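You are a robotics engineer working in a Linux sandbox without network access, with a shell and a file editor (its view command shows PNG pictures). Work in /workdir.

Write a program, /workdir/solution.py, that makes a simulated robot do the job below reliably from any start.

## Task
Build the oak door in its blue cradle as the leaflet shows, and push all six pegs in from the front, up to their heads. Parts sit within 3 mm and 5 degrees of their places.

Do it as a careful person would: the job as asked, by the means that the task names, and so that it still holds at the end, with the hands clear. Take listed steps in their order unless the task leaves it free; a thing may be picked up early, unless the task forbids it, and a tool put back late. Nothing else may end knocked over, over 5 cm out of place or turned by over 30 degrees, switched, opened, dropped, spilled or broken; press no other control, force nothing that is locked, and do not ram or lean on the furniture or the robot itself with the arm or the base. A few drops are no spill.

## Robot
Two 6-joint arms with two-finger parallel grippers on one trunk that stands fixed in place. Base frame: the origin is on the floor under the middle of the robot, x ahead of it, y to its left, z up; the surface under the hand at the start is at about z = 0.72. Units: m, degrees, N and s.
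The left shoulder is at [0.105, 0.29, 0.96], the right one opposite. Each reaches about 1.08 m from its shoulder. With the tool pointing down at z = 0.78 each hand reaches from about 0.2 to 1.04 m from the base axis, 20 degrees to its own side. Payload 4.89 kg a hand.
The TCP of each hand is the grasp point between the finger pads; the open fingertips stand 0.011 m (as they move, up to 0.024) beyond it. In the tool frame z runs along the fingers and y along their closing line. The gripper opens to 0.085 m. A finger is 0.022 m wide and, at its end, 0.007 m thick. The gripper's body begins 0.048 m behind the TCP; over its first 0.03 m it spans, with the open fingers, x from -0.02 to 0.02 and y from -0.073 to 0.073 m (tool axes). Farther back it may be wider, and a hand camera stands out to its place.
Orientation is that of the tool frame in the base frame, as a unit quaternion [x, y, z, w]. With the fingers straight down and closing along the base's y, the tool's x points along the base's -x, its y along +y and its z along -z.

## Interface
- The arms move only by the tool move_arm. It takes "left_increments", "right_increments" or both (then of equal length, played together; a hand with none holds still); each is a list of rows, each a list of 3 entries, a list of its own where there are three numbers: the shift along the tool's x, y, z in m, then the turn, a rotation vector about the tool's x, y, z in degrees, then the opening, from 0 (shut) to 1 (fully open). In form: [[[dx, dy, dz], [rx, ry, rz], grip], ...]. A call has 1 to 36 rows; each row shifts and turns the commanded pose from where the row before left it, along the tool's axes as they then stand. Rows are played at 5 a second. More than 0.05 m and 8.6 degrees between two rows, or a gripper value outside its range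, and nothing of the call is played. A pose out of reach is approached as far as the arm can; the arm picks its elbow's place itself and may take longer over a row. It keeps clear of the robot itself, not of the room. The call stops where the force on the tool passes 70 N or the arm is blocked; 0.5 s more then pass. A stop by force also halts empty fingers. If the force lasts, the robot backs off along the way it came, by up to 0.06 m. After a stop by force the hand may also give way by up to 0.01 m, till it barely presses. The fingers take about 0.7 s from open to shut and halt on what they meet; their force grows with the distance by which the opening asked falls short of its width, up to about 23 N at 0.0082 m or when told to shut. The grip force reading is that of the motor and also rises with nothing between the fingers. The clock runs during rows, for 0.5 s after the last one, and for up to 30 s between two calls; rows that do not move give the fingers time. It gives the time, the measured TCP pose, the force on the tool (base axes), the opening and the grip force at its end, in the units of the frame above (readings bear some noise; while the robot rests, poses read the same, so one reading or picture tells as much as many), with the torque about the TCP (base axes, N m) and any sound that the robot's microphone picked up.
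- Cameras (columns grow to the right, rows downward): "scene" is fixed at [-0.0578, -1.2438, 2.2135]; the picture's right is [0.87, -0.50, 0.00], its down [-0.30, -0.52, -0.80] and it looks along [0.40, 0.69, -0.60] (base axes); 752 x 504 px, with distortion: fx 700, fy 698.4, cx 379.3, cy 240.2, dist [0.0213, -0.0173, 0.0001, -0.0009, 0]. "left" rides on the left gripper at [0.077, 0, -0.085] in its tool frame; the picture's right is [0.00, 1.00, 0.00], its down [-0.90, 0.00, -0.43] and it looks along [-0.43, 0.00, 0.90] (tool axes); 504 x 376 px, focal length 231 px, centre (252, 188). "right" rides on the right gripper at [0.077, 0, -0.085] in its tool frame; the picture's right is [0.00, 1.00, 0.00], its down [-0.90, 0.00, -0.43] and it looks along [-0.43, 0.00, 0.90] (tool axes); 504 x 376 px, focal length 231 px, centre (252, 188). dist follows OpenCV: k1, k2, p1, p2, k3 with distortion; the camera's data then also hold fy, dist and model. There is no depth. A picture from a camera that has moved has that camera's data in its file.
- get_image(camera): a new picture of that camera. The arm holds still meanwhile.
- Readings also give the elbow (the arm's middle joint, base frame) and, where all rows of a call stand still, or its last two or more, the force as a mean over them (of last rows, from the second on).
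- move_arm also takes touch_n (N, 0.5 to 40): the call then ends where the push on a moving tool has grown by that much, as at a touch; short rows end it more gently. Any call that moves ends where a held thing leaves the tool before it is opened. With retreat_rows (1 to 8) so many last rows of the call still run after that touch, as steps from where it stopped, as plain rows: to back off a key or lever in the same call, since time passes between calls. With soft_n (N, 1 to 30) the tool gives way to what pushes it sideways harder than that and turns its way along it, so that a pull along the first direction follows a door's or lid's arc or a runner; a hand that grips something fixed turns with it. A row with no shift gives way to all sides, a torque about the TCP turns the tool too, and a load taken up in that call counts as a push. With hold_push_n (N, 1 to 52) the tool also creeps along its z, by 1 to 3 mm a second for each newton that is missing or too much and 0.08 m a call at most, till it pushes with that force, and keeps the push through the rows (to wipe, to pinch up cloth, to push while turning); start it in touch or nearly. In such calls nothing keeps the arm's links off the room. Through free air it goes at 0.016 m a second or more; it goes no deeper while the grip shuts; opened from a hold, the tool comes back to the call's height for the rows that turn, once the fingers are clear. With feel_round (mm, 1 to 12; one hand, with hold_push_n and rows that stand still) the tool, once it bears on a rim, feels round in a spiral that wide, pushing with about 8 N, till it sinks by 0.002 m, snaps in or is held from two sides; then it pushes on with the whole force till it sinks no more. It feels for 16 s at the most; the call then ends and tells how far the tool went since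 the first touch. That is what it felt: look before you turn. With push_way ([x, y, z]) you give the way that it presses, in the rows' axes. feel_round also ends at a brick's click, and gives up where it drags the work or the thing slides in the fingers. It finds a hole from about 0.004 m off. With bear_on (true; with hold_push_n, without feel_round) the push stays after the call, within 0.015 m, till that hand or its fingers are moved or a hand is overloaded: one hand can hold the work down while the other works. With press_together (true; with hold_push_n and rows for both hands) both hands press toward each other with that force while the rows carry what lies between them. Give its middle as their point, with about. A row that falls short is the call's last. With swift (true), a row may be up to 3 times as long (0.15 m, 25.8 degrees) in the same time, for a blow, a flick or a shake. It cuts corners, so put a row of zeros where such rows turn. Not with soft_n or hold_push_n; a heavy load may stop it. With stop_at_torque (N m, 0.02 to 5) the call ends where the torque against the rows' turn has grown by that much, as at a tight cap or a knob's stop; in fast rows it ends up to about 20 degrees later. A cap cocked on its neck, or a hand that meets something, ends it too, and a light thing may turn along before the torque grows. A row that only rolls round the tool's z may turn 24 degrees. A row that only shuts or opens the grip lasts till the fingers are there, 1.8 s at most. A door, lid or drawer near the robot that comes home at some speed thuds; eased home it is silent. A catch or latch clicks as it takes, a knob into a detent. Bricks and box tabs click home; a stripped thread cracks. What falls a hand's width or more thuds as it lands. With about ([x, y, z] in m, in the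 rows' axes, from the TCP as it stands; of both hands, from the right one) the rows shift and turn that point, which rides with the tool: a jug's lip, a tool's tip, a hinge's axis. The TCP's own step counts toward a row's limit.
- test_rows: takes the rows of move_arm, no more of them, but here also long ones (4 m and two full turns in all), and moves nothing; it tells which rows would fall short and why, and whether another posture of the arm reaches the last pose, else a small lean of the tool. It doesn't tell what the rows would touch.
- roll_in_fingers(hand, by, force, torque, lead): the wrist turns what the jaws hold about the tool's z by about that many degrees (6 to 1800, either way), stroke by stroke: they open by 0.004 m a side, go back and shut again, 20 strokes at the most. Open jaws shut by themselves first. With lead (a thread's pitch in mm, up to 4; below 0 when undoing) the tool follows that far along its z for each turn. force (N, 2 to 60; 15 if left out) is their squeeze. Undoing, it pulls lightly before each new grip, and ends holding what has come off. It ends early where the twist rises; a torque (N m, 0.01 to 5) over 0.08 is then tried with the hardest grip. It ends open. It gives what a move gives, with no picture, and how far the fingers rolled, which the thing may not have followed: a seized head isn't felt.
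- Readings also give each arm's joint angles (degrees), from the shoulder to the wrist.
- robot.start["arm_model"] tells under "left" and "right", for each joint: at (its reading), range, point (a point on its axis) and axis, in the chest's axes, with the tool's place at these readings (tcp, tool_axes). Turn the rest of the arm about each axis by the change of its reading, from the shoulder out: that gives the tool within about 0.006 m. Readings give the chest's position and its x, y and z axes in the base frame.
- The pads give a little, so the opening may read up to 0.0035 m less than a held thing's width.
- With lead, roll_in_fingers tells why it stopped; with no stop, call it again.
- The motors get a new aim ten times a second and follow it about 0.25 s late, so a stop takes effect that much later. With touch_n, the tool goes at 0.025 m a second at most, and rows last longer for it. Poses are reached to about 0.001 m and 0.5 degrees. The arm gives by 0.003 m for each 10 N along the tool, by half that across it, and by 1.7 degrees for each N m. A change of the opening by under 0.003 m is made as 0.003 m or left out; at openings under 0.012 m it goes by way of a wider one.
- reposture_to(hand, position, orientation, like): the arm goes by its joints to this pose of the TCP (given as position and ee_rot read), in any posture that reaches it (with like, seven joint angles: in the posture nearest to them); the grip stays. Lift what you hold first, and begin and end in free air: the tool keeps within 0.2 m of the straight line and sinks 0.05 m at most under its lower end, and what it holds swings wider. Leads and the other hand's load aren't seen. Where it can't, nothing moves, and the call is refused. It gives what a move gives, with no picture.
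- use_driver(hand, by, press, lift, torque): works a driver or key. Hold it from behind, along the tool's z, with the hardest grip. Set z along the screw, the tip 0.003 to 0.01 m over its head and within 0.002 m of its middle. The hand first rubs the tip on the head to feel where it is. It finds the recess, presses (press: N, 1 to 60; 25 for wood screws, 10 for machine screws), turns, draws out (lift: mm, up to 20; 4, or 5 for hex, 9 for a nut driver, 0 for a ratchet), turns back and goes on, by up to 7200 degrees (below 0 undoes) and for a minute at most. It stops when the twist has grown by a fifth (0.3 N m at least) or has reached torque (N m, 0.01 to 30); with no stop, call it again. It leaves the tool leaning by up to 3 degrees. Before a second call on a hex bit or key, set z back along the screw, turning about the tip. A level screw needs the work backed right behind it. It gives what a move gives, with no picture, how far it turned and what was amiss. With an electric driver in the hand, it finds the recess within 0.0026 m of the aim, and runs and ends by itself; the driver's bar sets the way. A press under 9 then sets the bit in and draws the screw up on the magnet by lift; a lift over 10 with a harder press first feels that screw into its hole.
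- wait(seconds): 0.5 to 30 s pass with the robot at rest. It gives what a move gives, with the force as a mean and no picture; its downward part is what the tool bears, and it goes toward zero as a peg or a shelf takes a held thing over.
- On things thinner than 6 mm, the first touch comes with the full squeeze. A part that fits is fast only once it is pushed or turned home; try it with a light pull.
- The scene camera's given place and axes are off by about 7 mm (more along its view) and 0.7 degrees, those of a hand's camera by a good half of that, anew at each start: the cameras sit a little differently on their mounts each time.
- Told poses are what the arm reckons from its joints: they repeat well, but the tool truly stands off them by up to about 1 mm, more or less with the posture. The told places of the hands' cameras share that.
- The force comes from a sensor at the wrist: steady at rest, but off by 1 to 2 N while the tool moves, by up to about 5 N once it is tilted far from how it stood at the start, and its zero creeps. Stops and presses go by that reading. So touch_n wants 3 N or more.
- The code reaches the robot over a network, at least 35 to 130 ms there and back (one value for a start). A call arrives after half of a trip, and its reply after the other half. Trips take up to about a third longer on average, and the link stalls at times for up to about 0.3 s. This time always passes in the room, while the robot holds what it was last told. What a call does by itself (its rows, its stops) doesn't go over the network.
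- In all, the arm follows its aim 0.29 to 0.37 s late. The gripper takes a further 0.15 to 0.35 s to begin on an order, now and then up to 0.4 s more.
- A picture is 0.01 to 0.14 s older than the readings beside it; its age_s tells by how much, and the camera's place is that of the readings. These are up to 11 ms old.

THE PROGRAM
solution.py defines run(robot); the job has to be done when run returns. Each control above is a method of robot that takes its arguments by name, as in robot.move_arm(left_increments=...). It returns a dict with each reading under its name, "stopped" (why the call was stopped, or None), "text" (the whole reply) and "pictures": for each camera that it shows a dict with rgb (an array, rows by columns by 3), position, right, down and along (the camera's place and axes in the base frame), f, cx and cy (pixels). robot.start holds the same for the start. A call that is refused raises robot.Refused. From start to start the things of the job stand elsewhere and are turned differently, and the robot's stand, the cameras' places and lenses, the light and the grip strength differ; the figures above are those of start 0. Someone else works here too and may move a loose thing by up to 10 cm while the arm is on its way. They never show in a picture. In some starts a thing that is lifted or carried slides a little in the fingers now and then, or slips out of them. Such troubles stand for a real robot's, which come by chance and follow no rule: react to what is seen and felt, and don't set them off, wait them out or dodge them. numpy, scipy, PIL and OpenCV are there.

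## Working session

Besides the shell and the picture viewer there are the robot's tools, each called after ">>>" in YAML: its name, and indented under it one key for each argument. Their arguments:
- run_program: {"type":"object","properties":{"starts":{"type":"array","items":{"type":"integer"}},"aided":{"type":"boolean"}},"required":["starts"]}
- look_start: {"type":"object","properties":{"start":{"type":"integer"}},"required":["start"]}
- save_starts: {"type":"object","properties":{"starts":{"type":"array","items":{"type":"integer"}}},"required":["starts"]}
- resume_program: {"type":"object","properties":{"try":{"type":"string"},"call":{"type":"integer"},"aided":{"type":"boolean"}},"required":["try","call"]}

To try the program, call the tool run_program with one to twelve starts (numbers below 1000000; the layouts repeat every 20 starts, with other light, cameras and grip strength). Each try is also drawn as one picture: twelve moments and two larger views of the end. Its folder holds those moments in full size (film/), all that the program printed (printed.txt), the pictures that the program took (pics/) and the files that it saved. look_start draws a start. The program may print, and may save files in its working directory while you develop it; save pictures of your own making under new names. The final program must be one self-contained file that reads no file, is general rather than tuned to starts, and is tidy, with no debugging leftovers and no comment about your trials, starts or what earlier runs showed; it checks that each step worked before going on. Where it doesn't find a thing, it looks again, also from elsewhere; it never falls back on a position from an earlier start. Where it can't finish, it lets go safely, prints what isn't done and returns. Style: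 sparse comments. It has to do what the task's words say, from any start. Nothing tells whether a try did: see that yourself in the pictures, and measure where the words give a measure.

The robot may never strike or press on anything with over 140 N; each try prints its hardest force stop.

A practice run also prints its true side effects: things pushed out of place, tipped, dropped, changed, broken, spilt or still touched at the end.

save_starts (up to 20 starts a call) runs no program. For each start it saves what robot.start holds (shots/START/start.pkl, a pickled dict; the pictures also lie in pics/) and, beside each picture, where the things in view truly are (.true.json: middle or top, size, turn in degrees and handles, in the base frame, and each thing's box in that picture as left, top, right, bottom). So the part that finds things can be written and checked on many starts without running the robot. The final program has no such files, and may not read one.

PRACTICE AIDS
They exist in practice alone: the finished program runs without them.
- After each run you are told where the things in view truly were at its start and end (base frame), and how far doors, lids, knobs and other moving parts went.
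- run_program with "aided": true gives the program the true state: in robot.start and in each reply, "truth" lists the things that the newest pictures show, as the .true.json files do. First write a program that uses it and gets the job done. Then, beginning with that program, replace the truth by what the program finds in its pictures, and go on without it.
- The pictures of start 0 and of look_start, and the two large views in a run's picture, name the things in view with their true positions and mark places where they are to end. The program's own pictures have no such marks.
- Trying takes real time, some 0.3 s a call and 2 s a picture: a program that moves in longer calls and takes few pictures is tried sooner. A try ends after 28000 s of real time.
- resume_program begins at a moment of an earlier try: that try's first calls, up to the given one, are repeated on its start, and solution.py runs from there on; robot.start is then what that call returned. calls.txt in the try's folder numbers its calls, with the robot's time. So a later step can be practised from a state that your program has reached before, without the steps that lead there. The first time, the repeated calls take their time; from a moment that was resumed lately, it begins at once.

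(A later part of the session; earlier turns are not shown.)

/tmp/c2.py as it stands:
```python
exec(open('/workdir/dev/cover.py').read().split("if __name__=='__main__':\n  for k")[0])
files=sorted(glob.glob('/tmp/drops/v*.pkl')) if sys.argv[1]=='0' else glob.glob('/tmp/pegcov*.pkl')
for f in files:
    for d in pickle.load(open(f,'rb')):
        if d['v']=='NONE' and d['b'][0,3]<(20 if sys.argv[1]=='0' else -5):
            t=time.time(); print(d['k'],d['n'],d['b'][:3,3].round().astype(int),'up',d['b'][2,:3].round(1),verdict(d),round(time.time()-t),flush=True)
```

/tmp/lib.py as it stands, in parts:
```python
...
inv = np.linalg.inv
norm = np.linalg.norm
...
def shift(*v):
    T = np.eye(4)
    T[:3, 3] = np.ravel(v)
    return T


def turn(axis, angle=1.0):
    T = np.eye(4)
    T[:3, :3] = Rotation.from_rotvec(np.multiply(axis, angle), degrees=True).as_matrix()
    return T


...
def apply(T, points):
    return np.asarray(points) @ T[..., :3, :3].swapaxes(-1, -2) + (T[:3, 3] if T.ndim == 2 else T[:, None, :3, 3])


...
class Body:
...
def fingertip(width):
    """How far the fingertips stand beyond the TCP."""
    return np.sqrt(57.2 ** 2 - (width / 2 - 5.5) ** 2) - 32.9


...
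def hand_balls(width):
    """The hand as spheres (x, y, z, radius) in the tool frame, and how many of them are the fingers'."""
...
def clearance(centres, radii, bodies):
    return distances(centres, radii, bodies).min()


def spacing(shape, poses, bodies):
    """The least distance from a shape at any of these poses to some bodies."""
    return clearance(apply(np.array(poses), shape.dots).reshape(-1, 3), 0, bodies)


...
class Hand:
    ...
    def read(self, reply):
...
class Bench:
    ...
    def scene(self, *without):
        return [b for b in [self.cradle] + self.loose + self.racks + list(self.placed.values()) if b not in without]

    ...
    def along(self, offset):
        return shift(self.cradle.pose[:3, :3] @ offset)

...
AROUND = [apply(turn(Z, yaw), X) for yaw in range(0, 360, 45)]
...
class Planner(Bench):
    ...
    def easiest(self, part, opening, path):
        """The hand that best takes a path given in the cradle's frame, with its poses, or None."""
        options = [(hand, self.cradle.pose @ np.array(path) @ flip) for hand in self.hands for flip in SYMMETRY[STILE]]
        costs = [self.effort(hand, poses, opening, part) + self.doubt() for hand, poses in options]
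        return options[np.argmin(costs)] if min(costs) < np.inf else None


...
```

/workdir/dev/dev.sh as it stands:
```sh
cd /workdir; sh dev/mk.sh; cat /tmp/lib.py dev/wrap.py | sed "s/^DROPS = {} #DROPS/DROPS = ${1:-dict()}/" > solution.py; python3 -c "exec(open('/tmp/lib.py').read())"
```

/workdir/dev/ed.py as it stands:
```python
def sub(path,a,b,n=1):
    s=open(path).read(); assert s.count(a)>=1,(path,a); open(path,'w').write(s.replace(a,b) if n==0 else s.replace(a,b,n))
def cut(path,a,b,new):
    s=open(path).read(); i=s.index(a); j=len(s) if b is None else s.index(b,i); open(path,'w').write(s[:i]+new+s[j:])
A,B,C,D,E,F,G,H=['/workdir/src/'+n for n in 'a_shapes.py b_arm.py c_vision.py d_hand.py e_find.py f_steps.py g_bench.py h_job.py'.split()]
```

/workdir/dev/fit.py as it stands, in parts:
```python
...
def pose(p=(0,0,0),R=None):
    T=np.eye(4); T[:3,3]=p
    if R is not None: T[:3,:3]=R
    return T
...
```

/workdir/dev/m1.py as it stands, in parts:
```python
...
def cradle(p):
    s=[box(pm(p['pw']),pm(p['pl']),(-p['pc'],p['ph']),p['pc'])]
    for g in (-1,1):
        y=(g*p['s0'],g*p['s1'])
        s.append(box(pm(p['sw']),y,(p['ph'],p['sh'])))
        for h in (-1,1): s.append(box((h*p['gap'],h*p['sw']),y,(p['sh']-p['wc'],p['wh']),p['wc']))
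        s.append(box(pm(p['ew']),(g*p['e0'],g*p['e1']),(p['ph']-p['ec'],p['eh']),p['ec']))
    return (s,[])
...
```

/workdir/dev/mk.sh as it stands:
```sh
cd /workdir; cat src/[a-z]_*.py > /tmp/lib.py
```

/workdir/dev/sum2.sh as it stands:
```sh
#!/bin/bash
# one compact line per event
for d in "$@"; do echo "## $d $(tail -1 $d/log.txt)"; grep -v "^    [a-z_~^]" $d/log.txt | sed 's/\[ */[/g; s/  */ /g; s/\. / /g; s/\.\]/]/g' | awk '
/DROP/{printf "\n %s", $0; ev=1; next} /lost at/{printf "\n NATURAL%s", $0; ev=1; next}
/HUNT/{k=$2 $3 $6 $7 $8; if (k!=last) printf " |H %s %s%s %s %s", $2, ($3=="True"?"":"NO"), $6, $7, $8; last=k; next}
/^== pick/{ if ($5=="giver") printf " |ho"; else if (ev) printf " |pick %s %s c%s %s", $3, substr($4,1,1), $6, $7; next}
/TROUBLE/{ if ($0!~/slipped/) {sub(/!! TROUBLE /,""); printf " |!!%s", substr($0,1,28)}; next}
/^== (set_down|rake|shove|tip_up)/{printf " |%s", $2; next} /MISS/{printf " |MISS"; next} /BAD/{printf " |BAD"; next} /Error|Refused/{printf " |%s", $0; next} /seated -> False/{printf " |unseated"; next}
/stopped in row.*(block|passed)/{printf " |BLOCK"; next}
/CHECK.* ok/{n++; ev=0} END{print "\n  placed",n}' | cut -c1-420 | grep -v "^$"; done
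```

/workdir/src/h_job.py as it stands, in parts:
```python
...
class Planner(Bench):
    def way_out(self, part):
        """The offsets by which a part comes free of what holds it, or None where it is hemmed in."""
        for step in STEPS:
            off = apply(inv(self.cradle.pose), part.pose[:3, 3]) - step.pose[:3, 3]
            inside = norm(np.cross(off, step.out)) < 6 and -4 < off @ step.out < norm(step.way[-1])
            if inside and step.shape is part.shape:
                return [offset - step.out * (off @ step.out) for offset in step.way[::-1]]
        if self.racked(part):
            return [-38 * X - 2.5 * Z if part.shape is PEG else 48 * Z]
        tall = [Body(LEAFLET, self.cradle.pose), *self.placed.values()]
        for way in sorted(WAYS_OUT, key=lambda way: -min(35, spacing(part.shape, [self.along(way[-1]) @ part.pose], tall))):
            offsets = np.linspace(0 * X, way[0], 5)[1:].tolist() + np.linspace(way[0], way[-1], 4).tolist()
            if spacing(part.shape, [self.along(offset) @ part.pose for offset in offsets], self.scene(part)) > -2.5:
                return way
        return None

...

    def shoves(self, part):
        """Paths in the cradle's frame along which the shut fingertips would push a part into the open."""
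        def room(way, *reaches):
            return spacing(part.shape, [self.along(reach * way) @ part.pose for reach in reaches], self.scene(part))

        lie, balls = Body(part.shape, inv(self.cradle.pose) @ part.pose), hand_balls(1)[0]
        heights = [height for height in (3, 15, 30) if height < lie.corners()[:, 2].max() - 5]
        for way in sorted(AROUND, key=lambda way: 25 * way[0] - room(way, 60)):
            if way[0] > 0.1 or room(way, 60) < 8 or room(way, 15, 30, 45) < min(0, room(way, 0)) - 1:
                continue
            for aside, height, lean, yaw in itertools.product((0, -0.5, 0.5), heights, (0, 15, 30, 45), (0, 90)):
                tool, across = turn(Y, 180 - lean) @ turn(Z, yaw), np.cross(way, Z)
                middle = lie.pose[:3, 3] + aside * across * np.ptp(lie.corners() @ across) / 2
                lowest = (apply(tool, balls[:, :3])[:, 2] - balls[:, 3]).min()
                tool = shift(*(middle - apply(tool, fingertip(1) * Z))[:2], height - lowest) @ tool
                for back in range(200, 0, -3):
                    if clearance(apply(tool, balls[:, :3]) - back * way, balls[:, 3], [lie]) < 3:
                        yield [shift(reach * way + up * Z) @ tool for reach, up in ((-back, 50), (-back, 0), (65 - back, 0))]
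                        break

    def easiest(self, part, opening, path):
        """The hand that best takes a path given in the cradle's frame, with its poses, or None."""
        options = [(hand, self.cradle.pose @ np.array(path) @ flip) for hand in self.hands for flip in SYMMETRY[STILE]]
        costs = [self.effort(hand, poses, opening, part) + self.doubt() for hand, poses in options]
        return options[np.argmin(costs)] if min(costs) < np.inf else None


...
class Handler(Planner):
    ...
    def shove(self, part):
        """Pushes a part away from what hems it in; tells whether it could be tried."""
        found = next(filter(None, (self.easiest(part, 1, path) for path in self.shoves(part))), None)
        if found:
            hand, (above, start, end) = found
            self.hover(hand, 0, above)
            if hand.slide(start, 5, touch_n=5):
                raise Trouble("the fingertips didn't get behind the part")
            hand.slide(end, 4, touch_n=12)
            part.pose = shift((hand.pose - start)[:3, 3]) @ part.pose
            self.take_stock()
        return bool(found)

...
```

```bash
cd /workdir && export OMP_NUM_THREADS=1 OPENBLAS_NUM_THREADS=1; cat > /tmp/e.py <<'E'
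exec(open('/workdir/dev/ed.py').read())
cut(H,'''    def shoves(self, part)''','''    def easiest(self, part''','''    def openings(self, part):
        """The offsets by which a fallen part can slide to an open place on the table, the best first."""
        def room(offset, *shares):
            return spacing(part.shape, [self.along(share * offset) @ part.pose for share in shares], self.scene(part))

        corners = apply(inv(self.cradle.pose), part.corners())
        offsets = [reach * way for reach in (60, 170) for way in AROUND[2:7] if corners[:, 2].min() < 15]
        free = [offset for offset in offsets if (corners + offset)[:, 0].min() > -300 and room(offset, 1) > 8
                and room(offset, 0.2, 0.4, 0.6, 0.8) > min(0, room(offset, 0)) - 1.5]
        return sorted(free, key=lambda offset: norm(offset) + offset[0] / 3 - min(60, room(offset, 1)))

    def shoves(self, part, offset):
        """Paths in the cradle's frame along which the shut fingertips would push a part by an offset."""
        lie, way, balls = Body(part.shape, inv(self.cradle.pose) @ part.pose), offset / norm(offset), hand_balls(1)[0]
        heights = [height for height in (3, 15, 30) if height < lie.corners()[:, 2].max() - 5]
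        edge = np.cross(way, Z) * np.ptp(lie.corners() @ np.cross(way, Z)) / 2
        for aside, height, lean, yaw in itertools.product((0, -0.5, 0.5), heights, (0, 15, 30, 45), (0, 90)):
            tool = turn(Y, 180 - lean) @ turn(Z, yaw)
            middle = lie.pose[:3, 3] + aside * edge - apply(tool, fingertip(1) * Z)
            tool = shift(*middle[:2], height - (apply(tool, balls[:, :3])[:, 2] - balls[:, 3]).min()) @ tool
            touching = (way * back for back in range(-200, 0, 3)
                        if clearance(apply(tool, balls[:, :3]) + way * back, balls[:, 3], [lie]) < 6)
            for start in itertools.islice(touching, 1):
                yield [shift(start + more) @ tool for more in (50 * Z, 0, offset / 2, offset + 5 * way)]

''')
sub(H,'''        found = next(filter(None, (self.easiest(part, 1, path) for path in self.shoves(part))), None)
        if found:
            hand, (above, start, end) = found''','''        paths = (path for offset in self.openings(part) for path in self.shoves(part, offset))
        found = next(filter(None, (self.easiest(part, 1, path) for path in paths)), None)
        if found:
            hand, (above, start, _, end) = found''')
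sub(H,'''norm(np.cross(off, step.out)) < 6 and''','''norm(np.cross(off, step.out)) < 12 and''')
E
python3 /tmp/e.py; sh dev/mk.sh; python3 /tmp/c2.py 0 > /tmp/c2a.txt 2>&1 & python3 /tmp/c2.py 1 > /tmp/c2b.txt 2>&1; wait; cat /tmp/c2a.txt; awk '{print $(NF-1)}' /tmp/c2b.txt | sort | uniq -c; grep -v NONE /tmp/c2b.txt; ls runs/031_start122/state*; grep -n -E "^==|TROUBLE|HUNT|DROP|CHECK" runs/031_start122/log.txt | tail -22 | cut -c1-150; tail -3 runs/031_start122/calls.txt
```

```text
1 1 [-33 222  30] up [-0.6  0.8  0.1] NONE 9
1 5 [ -67 -210   39] up [-0.9  0.   0.5] NONE 2
3 0 [-80   0  11] up [1. 0. 0.] shove 3
3 0 [-75  -4  11] up [ 1.  0. -0.] shove 7
3 1 [-38 236  24] up [-0.5 -0.8 -0. ] pick 5
3 6 [  7   0 246] up [ 0.2 -0.  -1. ] pick 0
3 6 [  7   0 246] up [ 0.2  0.  -1. ] pick 0
4 0 [-78  -5  11] up [1. 0. 0.] shove 7
4 3 [-45   0 151] up [0.6 0.  0.8] pick 1
4 3 [  0 226  18] up [ 0.9  0.3 -0. ] NONE 2
4 5 [   4 -314   65] up [0.5 0.  0.9] pick 1
4 6 [  7   0 246] up [ 0.2  0.  -1. ] pick 0
4 6 [  7   0 246] up [ 0.2  0.  -1. ] pick 0
     31 NONE
      3 shove
6 7 [-79 267   5] up [0. 0. 1.] shove 1
4 7 [-33 150  17] up [0. 0. 1.] shove 8
4 10 [ -26 -178   31] up [1. 0. 0.] shove 6
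runs/031_start122/state018.pkl
runs/031_start122/state030.pkl
runs/031_start122/state049.pkl
runs/031_start122/state058.pkl
runs/031_start122/state065.pkl
runs/031_start122/state088.pkl
runs/031_start122/state098.pkl
runs/031_start122/state105.pkl
runs/031_start122/state119.pkl
runs/031_start122/state128.pkl
runs/031_start122/state147.pkl
runs/031_start122/state152.pkl
runs/031_start122/state175.pkl
runs/031_start122/state176.pkl
runs/031_start122/state199.pkl
runs/031_start122/state200.pkl
runs/031_start122/state223.pkl
runs/031_start122/state224.pkl
runs/031_start122/state247.pkl
runs/031_start122/state248.pkl
runs/031_start122/state271.pkl
runs/031_start122/state272.pkl
runs/031_start122/state295.pkl
runs/031_start122/state296.pkl
runs/031_start122/state319.pkl
runs/031_start122/state320.pkl
runs/031_start122/state343.pkl
runs/031_start122/state344.pkl
runs/031_start122/state363.pkl
222:== free_up real 418s
224:!! TROUBLE no hand can take a part for the right rail
225:== recover real 418s
226:== take_stock real 418s
240:== free_up real 442s
242:!! TROUBLE no hand can take a part for the right rail
243:== recover real 442s
244:== take_stock real 442s
258:== free_up real 471s
260:!! TROUBLE no hand can take a part for the right rail
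261:== recover real 471s
262:== take_stock real 471s
276:== free_up real 497s
278:!! TROUBLE no hand can take a part for the right rail
279:== recover real 497s
280:== take_stock real 497s
294:== free_up real 521s
296:!! TROUBLE no hand can take a part for the right rail
297:== recover real 521s
298:== take_stock real 521s
310:== free_up real 544s
312:!! TROUBLE no hand can take a part for the right rail
362 688.5 s move_arm
363 688.5 s get_image
364 694.2 s move_arm
```

```bash
cd /workdir && export OMP_NUM_THREADS=1 OPENBLAS_NUM_THREADS=1; sed -i 's/balls\[:, 3\], \[lie\]) < 6)/balls[:, 3], [lie]) < 5)/' src/h_job.py; python3 dev/res.py 031_start122 175; sed -n 150,175p runs/031_start122/log.txt | cut -c1-140
```

```text
== take_stock real 306s
   #148 t331 l n4 at [-27.2   0.  299.7] err [-0.2 -0.  -0.3] 0.0° F [ 1.5  1.  -1.2] w61.3  
   #149 t333 r n4 at [ -36.9 -156.6  299.9] err [-0.  -0.  -0.1] 0.0° F [-0.9  1.  -1. ] w20.4  
   #150 t336 l n15 at [-460.1  140.1  389.8] err [0.5 0.2 0.1] 0.2° F [ 0.1  0.1 -0.2] w61.3  
   #151 t338 l n4 at [-460.2  140.1  389.2] err [ 0.   0.  -0.6] 0.1° F [ 0.2  0.  -0.2] w19.9  
   #152 t344 r n23 at [-460.1 -740.2  390.4] err [-0.  -0.1  0.7] 0.1° F [0.1 0.4 0.2] w20.4  
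   #153 t347 l n13 at [-196.9  315.8  299.5] err [-0.7  0.5 -1. ] 0.3° F [ 1.5  1.1 -1.3] w19.9  
   #155 t349 l n6 at [-189.7  196.1  319.6] err [-0.2 -0.5 -0.1] 0.2° F [ 0.9  1.3 -0.8] w19.9  
   #157 t352 l n9 at [-130.4   -2.9  319.8] err [-0.4 -0.5 -0.4] 0.2° F [ 0.6  0.3 -0.6] w19.9  
   #159 t354 l n7 at [-194.8 -135.3  318.6] err [ 0.8  0.2 -0.2] 0.2° F [ 1.9 -0.2 -1.1] w19.9  
   #161 t358 l n14 at [-89.9 220.7 337. ] err [0.1 0.3 0.4] 0.2° F [ 1.2  0.3 -1.2] w19.9  
   #163 t360 l n9 at [-184.4  408.   387.8] err [-1.2 -0.6  0.2] 0.4° F [ 1.1 -0.1 -0.3] w19.9  
   #165 t364 l n14 at [-460.6  140.7  389.5] err [-0.   0.8 -0.2] 0.5° F [0.9 0.1 0. ] w19.9  
   #166 t368 r n15 at [-150.8 -470.7  326.6] err [ 0.5 -0.8 -0.5] 0.3° F [-0.8  0.8  0.4] w20.4  
   #168 t370 r n8 at [-223.3 -317.1  393.2] err [-0.4  0.6  0.3] 0.3° F [-1.   0.1 -0.6] w20.4  
   #170 t372 r n8 at [-261.6 -284.8  351. ] err [-0.  -0.1 -0.6] 0.4° F [-0.7 -0.5  0.3] w20.4  
   #172 t375 r n7 at [-288.  -215.7  454. ] err [-0.2  0.4 -0. ] 0.1° F [-0.6 -0.8  0.1] w20.4  
   #174 t378 r n10 at [-189.  -436.8  350. ] err [ 0.1 -0.8 -0. ] 0.1° F [-0.3 -0.4  0.7] w20.4  
== free_up real 342s
   free_up -> False
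!! TROUBLE no hand can take a part for the right rail
== recover real 342s
== take_stock real 342s
   #176 t383 r n13 at [-459.7 -739.6  390.4] err [0.4 0.5 0.7] 0.3° F [-0.1  0.2  0.3] w20.4  
   #177 t386 l n13 at [-194.1  321.   300.4] err [-1.2  1.  -0.1] 0.4° F [ 1.4  1.5 -1.1] w19.9  
   #179 t388 l n6 at [-187.1  200.8  320.4] err [-0.2  0.5  0.7] 0.2° F [ 1.5  1.5 -0.4] w19.9  
```

>>> resume_program:
  try: "031_start122"
  call: 175

```text
start 122: the program ran to its end; ended at 1020 s after 295 calls; force stops 0; side effects: none; picture: runs/032_start122/film.png
truly, at the start (base frame, m): grooved door stile middle [0.716, 0.345, 0.742], turned -97.0 degrees; grooved door stile middle [0.625, 0.341, 0.742], turned -100.0 degrees; end door rail middle [0.66, 0.59, 0.823], turned -90.0 degrees; centre door rail middle [0.86, 0.59, 0.823], turned -90.0 degrees; end door rail middle [0.76, 0.59, 0.823], turned -90.0 degrees; raised door panel middle [0.79, -0.02, 0.798], turned -90.0 degrees; raised door panel middle [0.87, -0.02, 0.798], turned -90.0 degrees; square headed peg middle [0.691, 0.065, 0.753], turned -90.0 degrees; square headed peg middle [0.691, 0.027, 0.753], turned -90.0 degrees; square headed peg middle [0.691, -0.011, 0.753], turned -90.0 degrees; square headed peg middle [0.691, -0.049, 0.753], turned -90.0 degrees; square headed peg middle [0.691, -0.087, 0.753], turned -90.0 degrees; square headed peg middle [0.691, -0.125, 0.753], turned -90.0 degrees
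truly, at the end (base frame, m): grooved door stile middle [0.84, 0.3, 0.792], turned -90.0 degrees; grooved door stile middle [0.84, 0.3, 0.967], turned -90.0 degrees; end door rail middle [0.84, 0.143, 0.88], turned 90.0 degrees; centre door rail middle [0.84, 0.301, 0.88], turned -90.0 degrees; end door rail middle [0.84, 0.458, 0.88], turned -90.0 degrees; raised door panel middle [0.84, 0.38, 0.879], turned -90.0 degrees; raised door panel middle [0.84, 0.222, 0.879], turned -90.0 degrees; square headed peg middle [0.832, 0.3, 0.798], turned -90.0 degrees; square headed peg middle [0.832, 0.143, 0.798], turned -90.0 degrees; square headed peg middle [0.832, 0.458, 0.962], turned -91.0 degrees; square headed peg middle [0.832, 0.301, 0.962], turned -91.0 degrees; square headed peg middle [0.832, 0.143, 0.962], turned -90.0 degrees; door leaflet middle [1.019, 0.076, 0.853], turned -90.0 degrees
```

```bash
cd /workdir && cat runs/032_start122/printed.txt; bash dev/sum2.sh runs/032_start122; grep -n -A22 "== shove" runs/032_start122/log.txt | cut -c1-160 | head -40;  grep -E "HUNT|felt lower left" runs/032_start122/log.txt
```

```text
## runs/032_start122 done real 477s call 470
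 |shove |H end [-99 34 11] |ho
  placed 10
2:== shove real 137s
3-   #176 t383 r n13 at [-460.1 -739.8  390.5] err [-0.1  0.4  0.6] 0.4° F [0.  0.  0.2] w20.4  
4-   #177 t387 l n17 at [-44.7  21.2  88.4] err [-0.4  2.2 -1.9] 0.3° F [ 1.7  0.6 -0.6] w19.9  
5-   #178 t389 l n4 at [-44.7  21.2  88.5] err [-0.1  0.6 -0.4] 0.1° F [ 2.3  0.2 -0.3] w0.0  
6-   #179 t392 l n12 at [-44.3  19.9  40.3] err [0.  0.9 0. ] 0.3° F [ 1.7  0.1 -0.6] w0.0 {'touch_n': 5} 
7-   #180 t397 l n19 at [-90.4 -26.   41. ] err [-0.1  1.   0.7] 0.3° F [ 1.7  0.6 -0.7] w0.0 {'touch_n': 12} 
8-== take_stock real 143s
9-   #181 t399 l n7 at [-113.1  -26.4   80.5] err [-0.3  0.6  1.3] 0.3° F [ 1.1  0.4 -1.1] w0.0  
10-   #182 t401 l n8 at [-113.6  -26.4  301. ] err [-0.5  0.   1. ] 0.0° F [ 2.1  1.2 -1.6] w0.0  
11-   #183 t404 l n13 at [-460.5  139.3  390. ] err [-0.  -0.5  0.1] 0.3° F [ 0.5  0.1 -0.2] w0.0  
12-   #184 t408 l n12 at [-196.1  315.3  300.6] err [0.1 0.  0.1] 0.5° F [ 0.5  1.1 -1.1] w0.0  
13-   #186 t409 l n6 at [-189.4  196.5  320.2] err [ 0.1 -0.1  0.5] 0.2° F [ 1.5  1.4 -0.5] w0.0  
14-   #188 t412 l n9 at [-129.9   -2.7  320.9] err [ 0.1 -0.3  0.7] 0.2° F [0.8 0.2 0.1] w0.0  
15-   #190 t414 l n7 at [-195.5 -135.5  319.3] err [ 0.1 -0.   0.5] 0.4° F [ 1.8 -0.4 -1. ] w0.0  
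16-   #192 t418 l n15 at [-97.4 264.9 369.1] err [ 2.1 -0.3 -0.7] 0.3° F [ 0.7  1.2 -1.4] w0.0  
17-   #194 t420 l n8 at [-182.8  408.8  388.2] err [0.4 0.2 0.6] 0.5° F [ 1.7  0.2 -0.4] w0.0  
18-   #196 t424 l n14 at [-459.7  139.4  390.8] err [ 0.8 -0.4  0.9] 0.5° F [0.5 0.  0. ] w0.0  
19-   #197 t428 r n15 at [-151.2 -470.1  328.6] err [ 0.1 -0.2  1.5] 0.4° F [-1.2  0.2  0.1] w20.4  
20-   #199 t430 r n8 at [-213.4 -309.7  299.3] err [-0.1 -0.1  0.5] 0.2° F [-0.2 -0.2  0.8] w20.4  
21-   #201 t433 r n9 at [-245.8 -285.   424.6] err [-0.6 -0.3  0.3] 0.2° F [-0.2 -0.5 -0.2] w20.4  
22-   #203 t435 r n7 at [-287.1 -216.1  454.4] err [0.7 0.  0.4] 0.2° F [-0.4 -0.5  0. ] w20.4  
23-   #205 t438 r n10 at [-189.2 -436.1  349.9] err [-0.1 -0.1 -0.1] 0.2° F [ 0.4 -0.6  0.6] w20.4  
24-  HUNT end True tour 1 [-99.  34.  11.] up [1. 0. 0.] sup 0.69 agree 1.06
  HUNT end True tour 1 [-99.  34.  11.] up [1. 0. 0.] sup 0.69 agree 1.06
  felt lower left peg 14 [ 1.3 -0.2 -0.7] F [-1.   0.3 -0.3]
```

View /workdir/runs/032_start122/film.png

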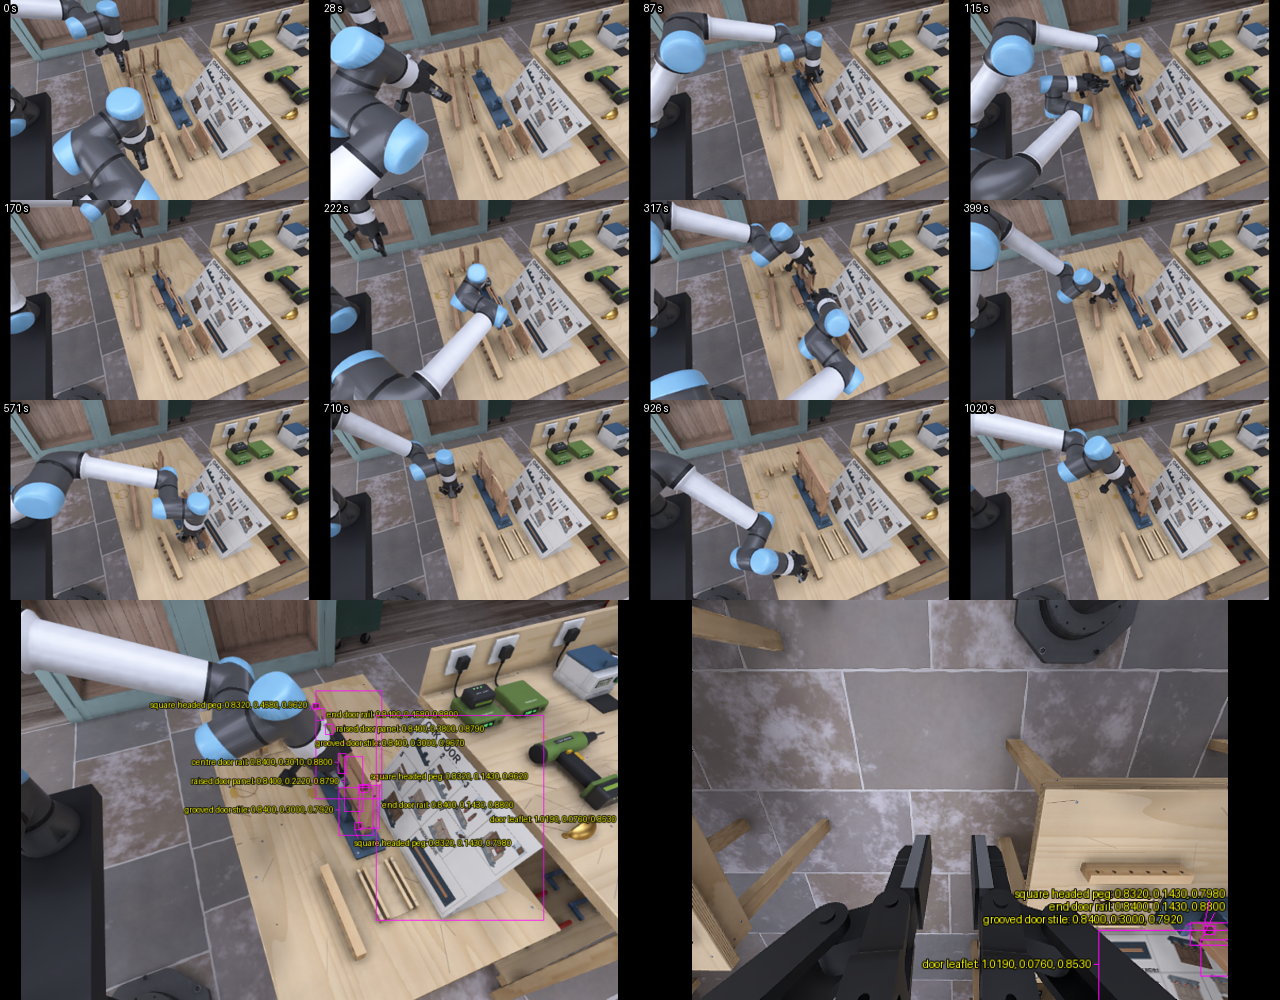

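```bash
cd /workdir && export OMP_NUM_THREADS=1 OPENBLAS_NUM_THREADS=1; python3 dev/t7.py 0 1 2 3 4 5 6 13; sh dev/dev.sh '{"lower stile":.15,"left rail":.12,"right rail":.1,"centre rail":.1,"left panel":.15,"right panel":.15,"upper stile":.15,"lower left peg":.15,"lower right peg":.15,"upper left peg":.2,"upper right peg":.2}'
```

```text
0 l0.0 | l0.0 | l2.2 | l0.0 | l2.1 | l6.6 | l1.1 | l2.4 | l2.4 | l2.4 | l2.4 | l2.6 | l2.7 | 22.9
1 l0.0 | l0.0 | l2.9 | l0.0 | l4.7 | r4.4 | l1.0 | l2.9 | r2.8 | r2.4 | l3.3 | r2.8 | r2.4 | 20.2
2 l0.0 | l0.0 | l2.4 | l0.0 | l0.1 | l2.5 | l0.0 | l2.4 | l2.4 | l2.5 | l2.6 | l2.7 | l2.8 | 18.4
3 l0.0 | l0.0 | l3.6 | l0.0 | l3.7 | r0.6 >l4.3 | l1.8 | l2.4 | l2.5 | l2.6 | l2.8 | l2.9 | l3.0 | 22.6
4 r0.3 | l0.0 | r6.7 | l2.0 | r6.3 | r3.0 | r2.1 | r2.5 | r2.4 | r2.4 | r2.5 | r2.4 | r2.4 | 22.2
5 l0.0 | l0.0 | l1.1 | l0.0 | l0.0 | l0.0 | l0.0 | l2.6 | l2.4 | l2.4 | l2.4 | l2.4 | l2.5 | 24.9
6 l1.2 | l0.0 | l3.3 | l0.0 | l1.6 | l6.6 | l0.0 | l2.5 | l2.7 | r2.6 | l2.9 | l3.1 | r2.6 | 18.0
13 l2.1 | l0.0 | l4.4 | l0.0 | l7.2 | r0.5 >l6.8 | l2.1 | l2.7 | l2.8 | r2.4 | l3.1 | l3.2 | r2.4 | 19.7
```

>>> run_program:
  starts: [140,141,142,143,144,145,146,153,124,155]
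  aided: true

```text
start 140: the program ran to its end; ended at 1713 s after 703 calls; force stops 0; side effects: none; picture: runs/033_start140/film.png
truly, at the start (base frame, m): grooved door stile middle [0.76, 0.354, 0.742], turned -92.0 degrees; grooved door stile middle [0.683, 0.317, 0.742], turned -91.0 degrees; end door rail middle [0.71, 0.64, 0.823], turned -90.0 degrees; centre door rail middle [0.91, 0.64, 0.823], turned -90.0 degrees; end door rail middle [0.81, 0.64, 0.823], turned -90.0 degrees; raised door panel middle [0.84, 0.03, 0.798], turned -90.0 degrees; raised door panel middle [0.92, 0.03, 0.798], turned -90.0 degrees; square headed peg middle [0.741, 0.115, 0.753], turned -90.0 degrees; square headed peg middle [0.741, 0.077, 0.753], turned -90.0 degrees; square headed peg middle [0.741, 0.039, 0.753], turned -90.0 degrees; square headed peg middle [0.741, 0.001, 0.753], turned -90.0 degrees; square headed peg middle [0.741, -0.037, 0.753], turned -90.0 degrees; square headed peg middle [0.741, -0.075, 0.753], turned -90.0 degrees
truly, at the end (base frame, m): grooved door stile middle [0.89, 0.35, 0.792], turned -90.0 degrees; grooved door stile middle [0.89, 0.351, 0.967], turned 90.0 degrees; end door rail middle [0.89, 0.508, 0.88], turned -90.0 degrees; centre door rail middle [0.89, 0.351, 0.88], turned -90.0 degrees; end door rail middle [0.89, 0.193, 0.88], turned 90.0 degrees; raised door panel middle [0.89, 0.273, 0.879], turned -90.0 degrees; raised door panel middle [0.89, 0.429, 0.879], turned 90.0 degrees; square headed peg middle [0.882, 0.508, 0.798], turned -89.0 degrees; square headed peg middle [0.882, 0.35, 0.798], turned -90.0 degrees; square headed peg middle [0.882, 0.193, 0.798], turned -90.0 degrees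; square headed peg middle [0.882, 0.508, 0.962], turned -89.0 degrees; square headed peg middle [0.882, 0.351, 0.962], turned -90.0 degrees; square headed peg middle [0.882, 0.193, 0.962], turned 35.0 degrees
The door is built and all six pegs are in.

start 141: the program ran to its end; ended at 1370 s after 630 calls; force stops 0; side effects: none; picture: runs/033_start141/film.png
truly, at the start (base frame, m): grooved door stile middle [0.738, 0.156, 0.742], turned -104.0 degrees; grooved door stile middle [0.619, 0.093, 0.742], turned -101.0 degrees; end door rail middle [0.66, 0.39, 0.823], turned -90.0 degrees; centre door rail middle [0.86, 0.39, 0.823], turned -90.0 degrees; end door rail middle [0.76, 0.39, 0.823], turned -90.0 degrees; raised door panel middle [0.79, -0.22, 0.798], turned -90.0 degrees; raised door panel middle [0.87, -0.22, 0.798], turned -90.0 degrees; square headed peg middle [0.691, -0.135, 0.753], turned -90.0 degrees; square headed peg middle [0.691, -0.173, 0.753], turned -90.0 degrees; square headed peg middle [0.691, -0.211, 0.753], turned -90.0 degrees; square headed peg middle [0.691, -0.249, 0.753], turned -90.0 degrees; square headed peg middle [0.691, -0.287, 0.753], turned -90.0 degrees; square headed peg middle [0.691, -0.325, 0.753], turned -90.0 degrees
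truly, at the end (base frame, m): grooved door stile middle [0.84, 0.1, 0.792], turned -90.0 degrees; grooved door stile middle [0.84, 0.1, 0.967], turned 90.0 degrees; end door rail middle [0.84, 0.257, 0.88], turned -90.0 degrees; centre door rail middle [0.84, 0.1, 0.88], turned -90.0 degrees; end door rail middle [0.84, -0.058, 0.88], turned 90.0 degrees; raised door panel middle [0.84, 0.179, 0.879], turned 90.0 degrees; raised door panel middle [0.84, 0.022, 0.879], turned -90.0 degrees; square headed peg middle [0.832, 0.257, 0.798], turned 90.0 degrees; square headed peg middle [0.832, 0.099, 0.798], turned -90.0 degrees; square headed peg middle [0.832, -0.057, 0.962], turned -90.0 degrees; square headed peg middle [0.832, -0.058, 0.798], turned -90.0 degrees; square headed peg middle [0.832, 0.1, 0.962], turned -77.0 degrees; square headed peg middle [0.832, 0.258, 0.962], turned -91.0 degrees
The door is built and all six pegs are in.

start 142: the program ran to its end; ended at 2525 s after 959 calls; force stops 0; side effects: none; picture: runs/033_start142/film.png
truly, at the start (base frame, m): grooved door stile middle [0.716, 0.345, 0.742], turned -97.0 degrees; grooved door stile middle [0.625, 0.341, 0.742], turned -100.0 degrees; end door rail middle [0.66, 0.59, 0.823], turned -90.0 degrees; centre door rail middle [0.86, 0.59, 0.823], turned -90.0 degrees; end door rail middle [0.76, 0.59, 0.823], turned -90.0 degrees; raised door panel middle [0.79, -0.02, 0.798], turned -90.0 degrees; raised door panel middle [0.87, -0.02, 0.798], turned -90.0 degrees; square headed peg middle [0.691, 0.065, 0.753], turned -90.0 degrees; square headed peg middle [0.691, 0.027, 0.753], turned -90.0 degrees; square headed peg middle [0.691, -0.011, 0.753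], turned -90.0 degrees; square headed peg middle [0.691, -0.049, 0.753], turned -90.0 degrees; square headed peg middle [0.691, -0.087, 0.753], turned -90.0 degrees; square headed peg middle [0.691, -0.125, 0.753], turned -90.0 degrees
truly, at the end (base frame, m): grooved door stile middle [0.84, 0.3, 0.792], turned -90.0 degrees; grooved door stile middle [0.84, 0.3, 0.968], turned -90.0 degrees; end door rail middle [0.839, 0.457, 0.88], turned -90.0 degrees; centre door rail middle [0.839, 0.3, 0.88], turned -90.0 degrees; end door rail middle [0.839, 0.142, 0.88], turned 90.0 degrees; raised door panel middle [0.84, 0.222, 0.879], turned 90.0 degrees; raised door panel middle [0.84, 0.379, 0.879], turned -90.0 degrees; square headed peg middle [0.691, 0.065, 0.753], turned -90.0 degrees; square headed peg middle [0.691, 0.027, 0.753], turned -90.0 degrees; square headed peg middle [0.691, -0.011, 0.753], turned -90.0 degrees; square headed peg middle [0.691, -0.049, 0.753], turned -90.0 degrees; square headed peg middle [0.691, -0.087, 0.753], turned -90.0 degrees; square headed peg middle [0.691, -0.125, 0.753], turned -90.0 degrees
Stopped: the part isn't where it was
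Not done: upper stile, lower left peg, lower centre peg, lower right peg, upper left peg, upper centre peg, upper right peg

start 143: the program ran to its end; ended at 3976 s after 1380 calls; force stops 0; side effects: none; picture: runs/033_start143/film.png
truly, at the start (base frame, m): grooved door stile middle [0.799, 0.225, 0.742], turned -98.0 degrees; grooved door stile middle [0.707, 0.282, 0.742], turned -89.0 degrees; end door rail middle [0.71, 0.54, 0.823], turned -90.0 degrees; centre door rail middle [0.91, 0.54, 0.823], turned -90.0 degrees; end door rail middle [0.81, 0.54, 0.823], turned -90.0 degrees; raised door panel middle [0.84, -0.07, 0.798], turned -90.0 degrees; raised door panel middle [0.92, -0.07, 0.798], turned -90.0 degrees; square headed peg middle [0.741, 0.015, 0.753], turned -90.0 degrees; square headed peg middle [0.741, -0.023, 0.753], turned -90.0 degrees; square headed peg middle [0.741, -0.061, 0.753], turned -90.0 degrees; square headed peg middle [0.741, -0.099, 0.753], turned -90.0 degrees; square headed peg middle [0.741, -0.137, 0.753], turned -90.0 degrees; square headed peg middle [0.741, -0.175, 0.753], turned -90.0 degrees
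truly, at the end (base frame, m): grooved door stile middle [0.884, 0.251, 0.812], turned -90.0 degrees; grooved door stile middle [0.599, -0.011, 0.742], turned -90.0 degrees; end door rail middle [0.71, 0.54, 0.823], turned -90.0 degrees; centre door rail middle [0.91, 0.54, 0.823], turned -90.0 degrees; end door rail middle [0.81, 0.54, 0.823], turned -90.0 degrees; raised door panel middle [0.84, -0.07, 0.798], turned -90.0 degrees; raised door panel middle [0.92, -0.07, 0.798], turned -90.0 degrees; square headed peg middle [0.741, 0.015, 0.753], turned -90.0 degrees; square headed peg middle [0.741, -0.023, 0.753], turned -90.0 degrees; square headed peg middle [0.741, -0.061, 0.753], turned -90.0 degrees; square headed peg middle [0.741, -0.099, 0.753], turned -90.0 degrees; square headed peg middle [0.741, -0.137, 0.753], turned -90.0 degrees; square headed peg middle [0.741, -0.175, 0.753], turned -90.0 degrees
Not done: lower stile, left rail, right rail, centre rail, left panel, right panel, upper stile, lower left peg, lower centre peg, lower right peg, upper left peg, upper centre peg, upper right peg

start 144: the program ran to its end; ended at 1509 s after 683 calls; force stops 0; side effects: none; picture: runs/033_start144/film.png
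truly, at the start (base frame, m): grooved door stile middle [0.767, -0.119, 0.742], turned -91.0 degrees; grooved door stile middle [0.677, -0.142, 0.742], turned -85.0 degrees; end door rail middle [0.71, 0.14, 0.823], turned -90.0 degrees; centre door rail middle [0.91, 0.14, 0.823], turned -90.0 degrees; end door rail middle [0.81, 0.14, 0.823], turned -90.0 degrees; raised door panel middle [0.84, -0.47, 0.798], turned -90.0 degrees; raised door panel middle [0.92, -0.47, 0.798], turned -90.0 degrees; square headed peg middle [0.741, -0.385, 0.753], turned -90.0 degrees; square headed peg middle [0.741, -0.423, 0.753], turned -90.0 degrees; square headed peg middle [0.741, -0.461, 0.753], turned -90.0 degrees; square headed peg middle [0.741, -0.499, 0.753], turned -90.0 degrees; square headed peg middle [0.741, -0.537, 0.753], turned -90.0 degrees; square headed peg middle [0.741, -0.575, 0.753], turned -90.0 degrees
truly, at the end (base frame, m): grooved door stile middle [0.89, -0.149, 0.792], turned 90.0 degrees; grooved door stile middle [0.89, -0.149, 0.967], turned 90.0 degrees; end door rail middle [0.89, -0.306, 0.88], turned 90.0 degrees; centre door rail middle [0.89, -0.149, 0.88], turned -90.0 degrees; end door rail middle [0.89, 0.009, 0.88], turned -90.0 degrees; raised door panel middle [0.89, -0.227, 0.879], turned -90.0 degrees; raised door panel middle [0.89, -0.069, 0.879], turned -90.0 degrees; square headed peg middle [0.882, 0.009, 0.798], turned -91.0 degrees; square headed peg middle [0.882, -0.149, 0.798], turned 125.0 degrees; square headed peg middle [0.882, -0.307, 0.798], turned -90.0 degrees; square headed peg middle [0.882, 0.009, 0.962], turned 103.0 degrees; square headed peg middle [0.882, -0.149, 0.962], turned -93.0 degrees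; square headed peg middle [0.882, -0.307, 0.962], turned -90.0 degrees
The door is built and all six pegs are in.

start 145: the program ran to its end; ended at 1077 s after 375 calls; force stops 0; side effects: none; picture: runs/033_start145/film.png
truly, at the start (base frame, m): grooved door stile middle [0.617, 0.467, 0.742], turned -91.0 degrees; grooved door stile middle [0.525, 0.415, 0.742], turned -75.0 degrees; end door rail middle [0.56, 0.69, 0.823], turned -90.0 degrees; centre door rail middle [0.76, 0.69, 0.823], turned -90.0 degrees; end door rail middle [0.66, 0.69, 0.823], turned -90.0 degrees; raised door panel middle [0.69, 0.08, 0.798], turned -90.0 degrees; raised door panel middle [0.77, 0.08, 0.798], turned -90.0 degrees; square headed peg middle [0.591, 0.165, 0.753], turned -90.0 degrees; square headed peg middle [0.591, 0.127, 0.753], turned -90.0 degrees; square headed peg middle [0.591, 0.089, 0.753], turned -90.0 degrees; square headed peg middle [0.591, 0.051, 0.753], turned -90.0 degrees; square headed peg middle [0.591, 0.013, 0.753], turned -90.0 degrees; square headed peg middle [0.591, -0.025, 0.753], turned -90.0 degrees
truly, at the end (base frame, m): grooved door stile middle [0.748, 0.401, 0.813], turned -90.0 degrees; grooved door stile middle [0.449, 0.201, 0.742], turned 90.0 degrees; end door rail middle [0.56, 0.69, 0.823], turned -90.0 degrees; centre door rail middle [0.76, 0.69, 0.823], turned -90.0 degrees; end door rail middle [0.66, 0.69, 0.823], turned -90.0 degrees; raised door panel middle [0.69, 0.08, 0.798], turned -90.0 degrees; raised door panel middle [0.77, 0.08, 0.798], turned -90.0 degrees; square headed peg middle [0.591, 0.165, 0.753], turned -90.0 degrees; square headed peg middle [0.591, 0.127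, 0.753], turned -90.0 degrees; square headed peg middle [0.591, 0.089, 0.753], turned -90.0 degrees; square headed peg middle [0.591, 0.051, 0.753], turned -90.0 degrees; square headed peg middle [0.591, 0.013, 0.753], turned -90.0 degrees; square headed peg middle [0.591, -0.025, 0.753], turned -90.0 degrees
Stopped: the right arm fell short
Not done: lower stile, left rail, right rail, centre rail, left panel, right panel, upper stile, lower left peg, lower centre peg, lower right peg, upper left peg, upper centre peg, upper right peg

start 146: the program ran to its end; ended at 1058 s after 457 calls; force stops 0; side effects: none; picture: runs/033_start146/film.png
truly, at the start (base frame, m): grooved door stile middle [0.774, 0.196, 0.742], turned -93.0 degrees; grooved door stile middle [0.605, 0.212, 0.742], turned -95.0 degrees; end door rail middle [0.66, 0.49, 0.823], turned -90.0 degrees; centre door rail middle [0.86, 0.49, 0.823], turned -90.0 degrees; end door rail middle [0.76, 0.49, 0.823], turned -90.0 degrees; raised door panel middle [0.79, -0.12, 0.798], turned -90.0 degrees; raised door panel middle [0.87, -0.12, 0.798], turned -90.0 degrees; square headed peg middle [0.691, -0.035, 0.753], turned -90.0 degrees; square headed peg middle [0.691, -0.073, 0.753], turned -90.0 degrees; square headed peg middle [0.691, -0.111, 0.753], turned -90.0 degrees; square headed peg middle [0.691, -0.149, 0.753], turned -90.0 degrees; square headed peg middle [0.691, -0.187, 0.753], turned -90.0 degrees; square headed peg middle [0.691, -0.225, 0.753], turned -90.0 degrees
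truly, at the end (base frame, m): grooved door stile middle [0.84, 0.2, 0.792], turned -90.0 degrees; grooved door stile middle [0.84, 0.201, 0.967], turned -90.0 degrees; end door rail middle [0.84, 0.358, 0.88], turned -90.0 degrees; centre door rail middle [0.84, 0.2, 0.88], turned -90.0 degrees; end door rail middle [0.84, 0.043, 0.88], turned 90.0 degrees; raised door panel middle [0.84, 0.279, 0.879], turned -90.0 degrees; raised door panel middle [0.84, 0.122, 0.879], turned -90.0 degrees; square headed peg middle [0.832, 0.358, 0.798], turned -90.0 degrees; square headed peg middle [0.832, 0.2, 0.798], turned -90.0 degrees; square headed peg middle [0.832, 0.043, 0.798], turned -90.0 degrees; square headed peg middle [0.832, 0.358, 0.962], turned -148.0 degrees; square headed peg middle [0.832, 0.201, 0.962], turned -90.0 degrees; square headed peg middle [0.832, 0.044, 0.962], turned -90.0 degrees
The door is built and all six pegs are in.

start 153: the program ran to its end; ended at 1785 s after 747 calls; force stops 0; side effects: none; picture: runs/033_start153/film.png
truly, at the start (base frame, m): grooved door stile middle [0.802, 0.097, 0.742], turned -88.0 degrees; grooved door stile middle [0.658, 0.15, 0.742], turned -113.0 degrees; end door rail middle [0.71, 0.44, 0.823], turned -90.0 degrees; centre door rail middle [0.91, 0.44, 0.823], turned -90.0 degrees; end door rail middle [0.81, 0.44, 0.823], turned -90.0 degrees; raised door panel middle [0.84, -0.17, 0.798], turned -90.0 degrees; raised door panel middle [0.92, -0.17, 0.798], turned -90.0 degrees; square headed peg middle [0.741, -0.085, 0.753], turned -90.0 degrees; square headed peg middle [0.741, -0.123, 0.753], turned -90.0 degrees; square headed peg middle [0.741, -0.161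, 0.753], turned -90.0 degrees; square headed peg middle [0.741, -0.199, 0.753], turned -90.0 degrees; square headed peg middle [0.741, -0.237, 0.753], turned -90.0 degrees; square headed peg middle [0.741, -0.275, 0.753], turned -90.0 degrees
truly, at the end (base frame, m): grooved door stile middle [0.89, 0.15, 0.967], turned -90.0 degrees; grooved door stile middle [0.89, 0.15, 0.792], turned 90.0 degrees; end door rail middle [0.89, -0.008, 0.88], turned 90.0 degrees; centre door rail middle [0.89, 0.15, 0.88], turned 90.0 degrees; end door rail middle [0.89, 0.307, 0.88], turned -90.0 degrees; raised door panel middle [0.89, 0.228, 0.879], turned -90.0 degrees; raised door panel middle [0.89, 0.07, 0.879], turned 90.0 degrees; square headed peg middle [0.882, 0.308, 0.798], turned -90.0 degrees; square headed peg middle [0.882, 0.15, 0.798], turned -90.0 degrees; square headed peg middle [0.882, -0.007, 0.798], turned -89.0 degrees; square headed peg middle [0.881, 0.307, 0.962], turned -89.0 degrees; square headed peg middle [0.882, 0.15, 0.962], turned -90.0 degrees; square headed peg middle [0.882, -0.008, 0.962], turned 166.0 degrees
The door is built and all six pegs are in.

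start 124: the program ran to its end; ended at 1328 s after 592 calls; force stops 0; side effects: none; picture: runs/033_start124/film.png
truly, at the start (base frame, m): grooved door stile middle [0.767, -0.119, 0.742], turned -91.0 degrees; grooved door stile middle [0.677, -0.142, 0.742], turned -85.0 degrees; end door rail middle [0.71, 0.14, 0.823], turned -90.0 degrees; centre door rail middle [0.91, 0.14, 0.823], turned -90.0 degrees; end door rail middle [0.81, 0.14, 0.823], turned -90.0 degrees; raised door panel middle [0.84, -0.47, 0.798], turned -90.0 degrees; raised door panel middle [0.92, -0.47, 0.798], turned -90.0 degrees; square headed peg middle [0.741, -0.385, 0.753], turned -90.0 degrees; square headed peg middle [0.741, -0.423, 0.753], turned -90.0 degrees; square headed peg middle [0.741, -0.461, 0.753], turned -90.0 degrees; square headed peg middle [0.741, -0.499, 0.753], turned -90.0 degrees; square headed peg middle [0.741, -0.537, 0.753], turned -90.0 degrees; square headed peg middle [0.741, -0.575, 0.753], turned -90.0 degrees
truly, at the end (base frame, m): grooved door stile middle [0.89, -0.15, 0.792], turned -90.0 degrees; grooved door stile middle [0.89, -0.15, 0.967], turned 90.0 degrees; end door rail middle [0.89, 0.008, 0.88], turned -90.0 degrees; centre door rail middle [0.89, -0.15, 0.88], turned -90.0 degrees; end door rail middle [0.89, -0.308, 0.88], turned 90.0 degrees; raised door panel middle [0.89, -0.228, 0.879], turned -90.0 degrees; raised door panel middle [0.89, -0.071, 0.879], turned -90.0 degrees; square headed peg middle [0.882, 0.008, 0.798], turned -91.0 degrees; square headed peg middle [0.882, -0.15, 0.798], turned -90.0 degrees; square headed peg middle [0.882, -0.308, 0.962], turned -90.0 degrees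; square headed peg middle [0.882, -0.308, 0.798], turned -89.0 degrees; square headed peg middle [0.882, 0.008, 0.962], turned -62.0 degrees; square headed peg middle [0.882, -0.15, 0.962], turned -90.0 degrees
The door is built and all six pegs are in.

start 155: the program ran to its end; ended at 1078 s after 462 calls; force stops 0; side effects: none; picture: runs/033_start155/film.png
truly, at the start (base frame, m): grooved door stile middle [0.692, 0.166, 0.742], turned -87.0 degrees; grooved door stile middle [0.612, 0.164, 0.742], turned -84.0 degrees; end door rail middle [0.66, 0.39, 0.823], turned -90.0 degrees; centre door rail middle [0.86, 0.39, 0.823], turned -90.0 degrees; end door rail middle [0.76, 0.39, 0.823], turned -90.0 degrees; raised door panel middle [0.79, -0.22, 0.798], turned -90.0 degrees; raised door panel middle [0.87, -0.22, 0.798], turned -90.0 degrees; square headed peg middle [0.691, -0.135, 0.753], turned -90.0 degrees; square headed peg middle [0.691, -0.173, 0.753], turned -90.0 degrees; square headed peg middle [0.691, -0.211, 0.753], turned -90.0 degrees; square headed peg middle [0.691, -0.249, 0.753], turned -90.0 degrees; square headed peg middle [0.691, -0.287, 0.753], turned -90.0 degrees; square headed peg middle [0.691, -0.325, 0.753], turned -90.0 degrees; door leaflet middle [1.002, -0.117, 0.853], turned -91.0 degrees
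truly, at the end (base frame, m): grooved door stile middle [0.84, 0.1, 0.792], turned -90.0 degrees; grooved door stile middle [0.84, 0.1, 0.967], turned 90.0 degrees; end door rail middle [0.84, 0.257, 0.88], turned -90.0 degrees; centre door rail middle [0.84, 0.1, 0.88], turned -90.0 degrees; end door rail middle [0.84, -0.058, 0.88], turned 90.0 degrees; raised door panel middle [0.84, 0.179, 0.879], turned 90.0 degrees; raised door panel middle [0.84, 0.022, 0.879], turned -90.0 degrees; square headed peg middle [0.832, 0.257, 0.798], turned -91.0 degrees; square headed peg middle [0.832, 0.1, 0.798], turned -90.0 degrees; square headed peg middle [0.832, -0.058, 0.798], turned -90.0 degrees; square headed peg middle [0.832, 0.258, 0.962], turned -91.0 degrees; square headed peg middle [0.832, 0.1, 0.962], turned -90.0 degrees; square headed peg middle [0.832, -0.057, 0.962], turned 3.0 degrees
The door is built and all six pegs are in.
```

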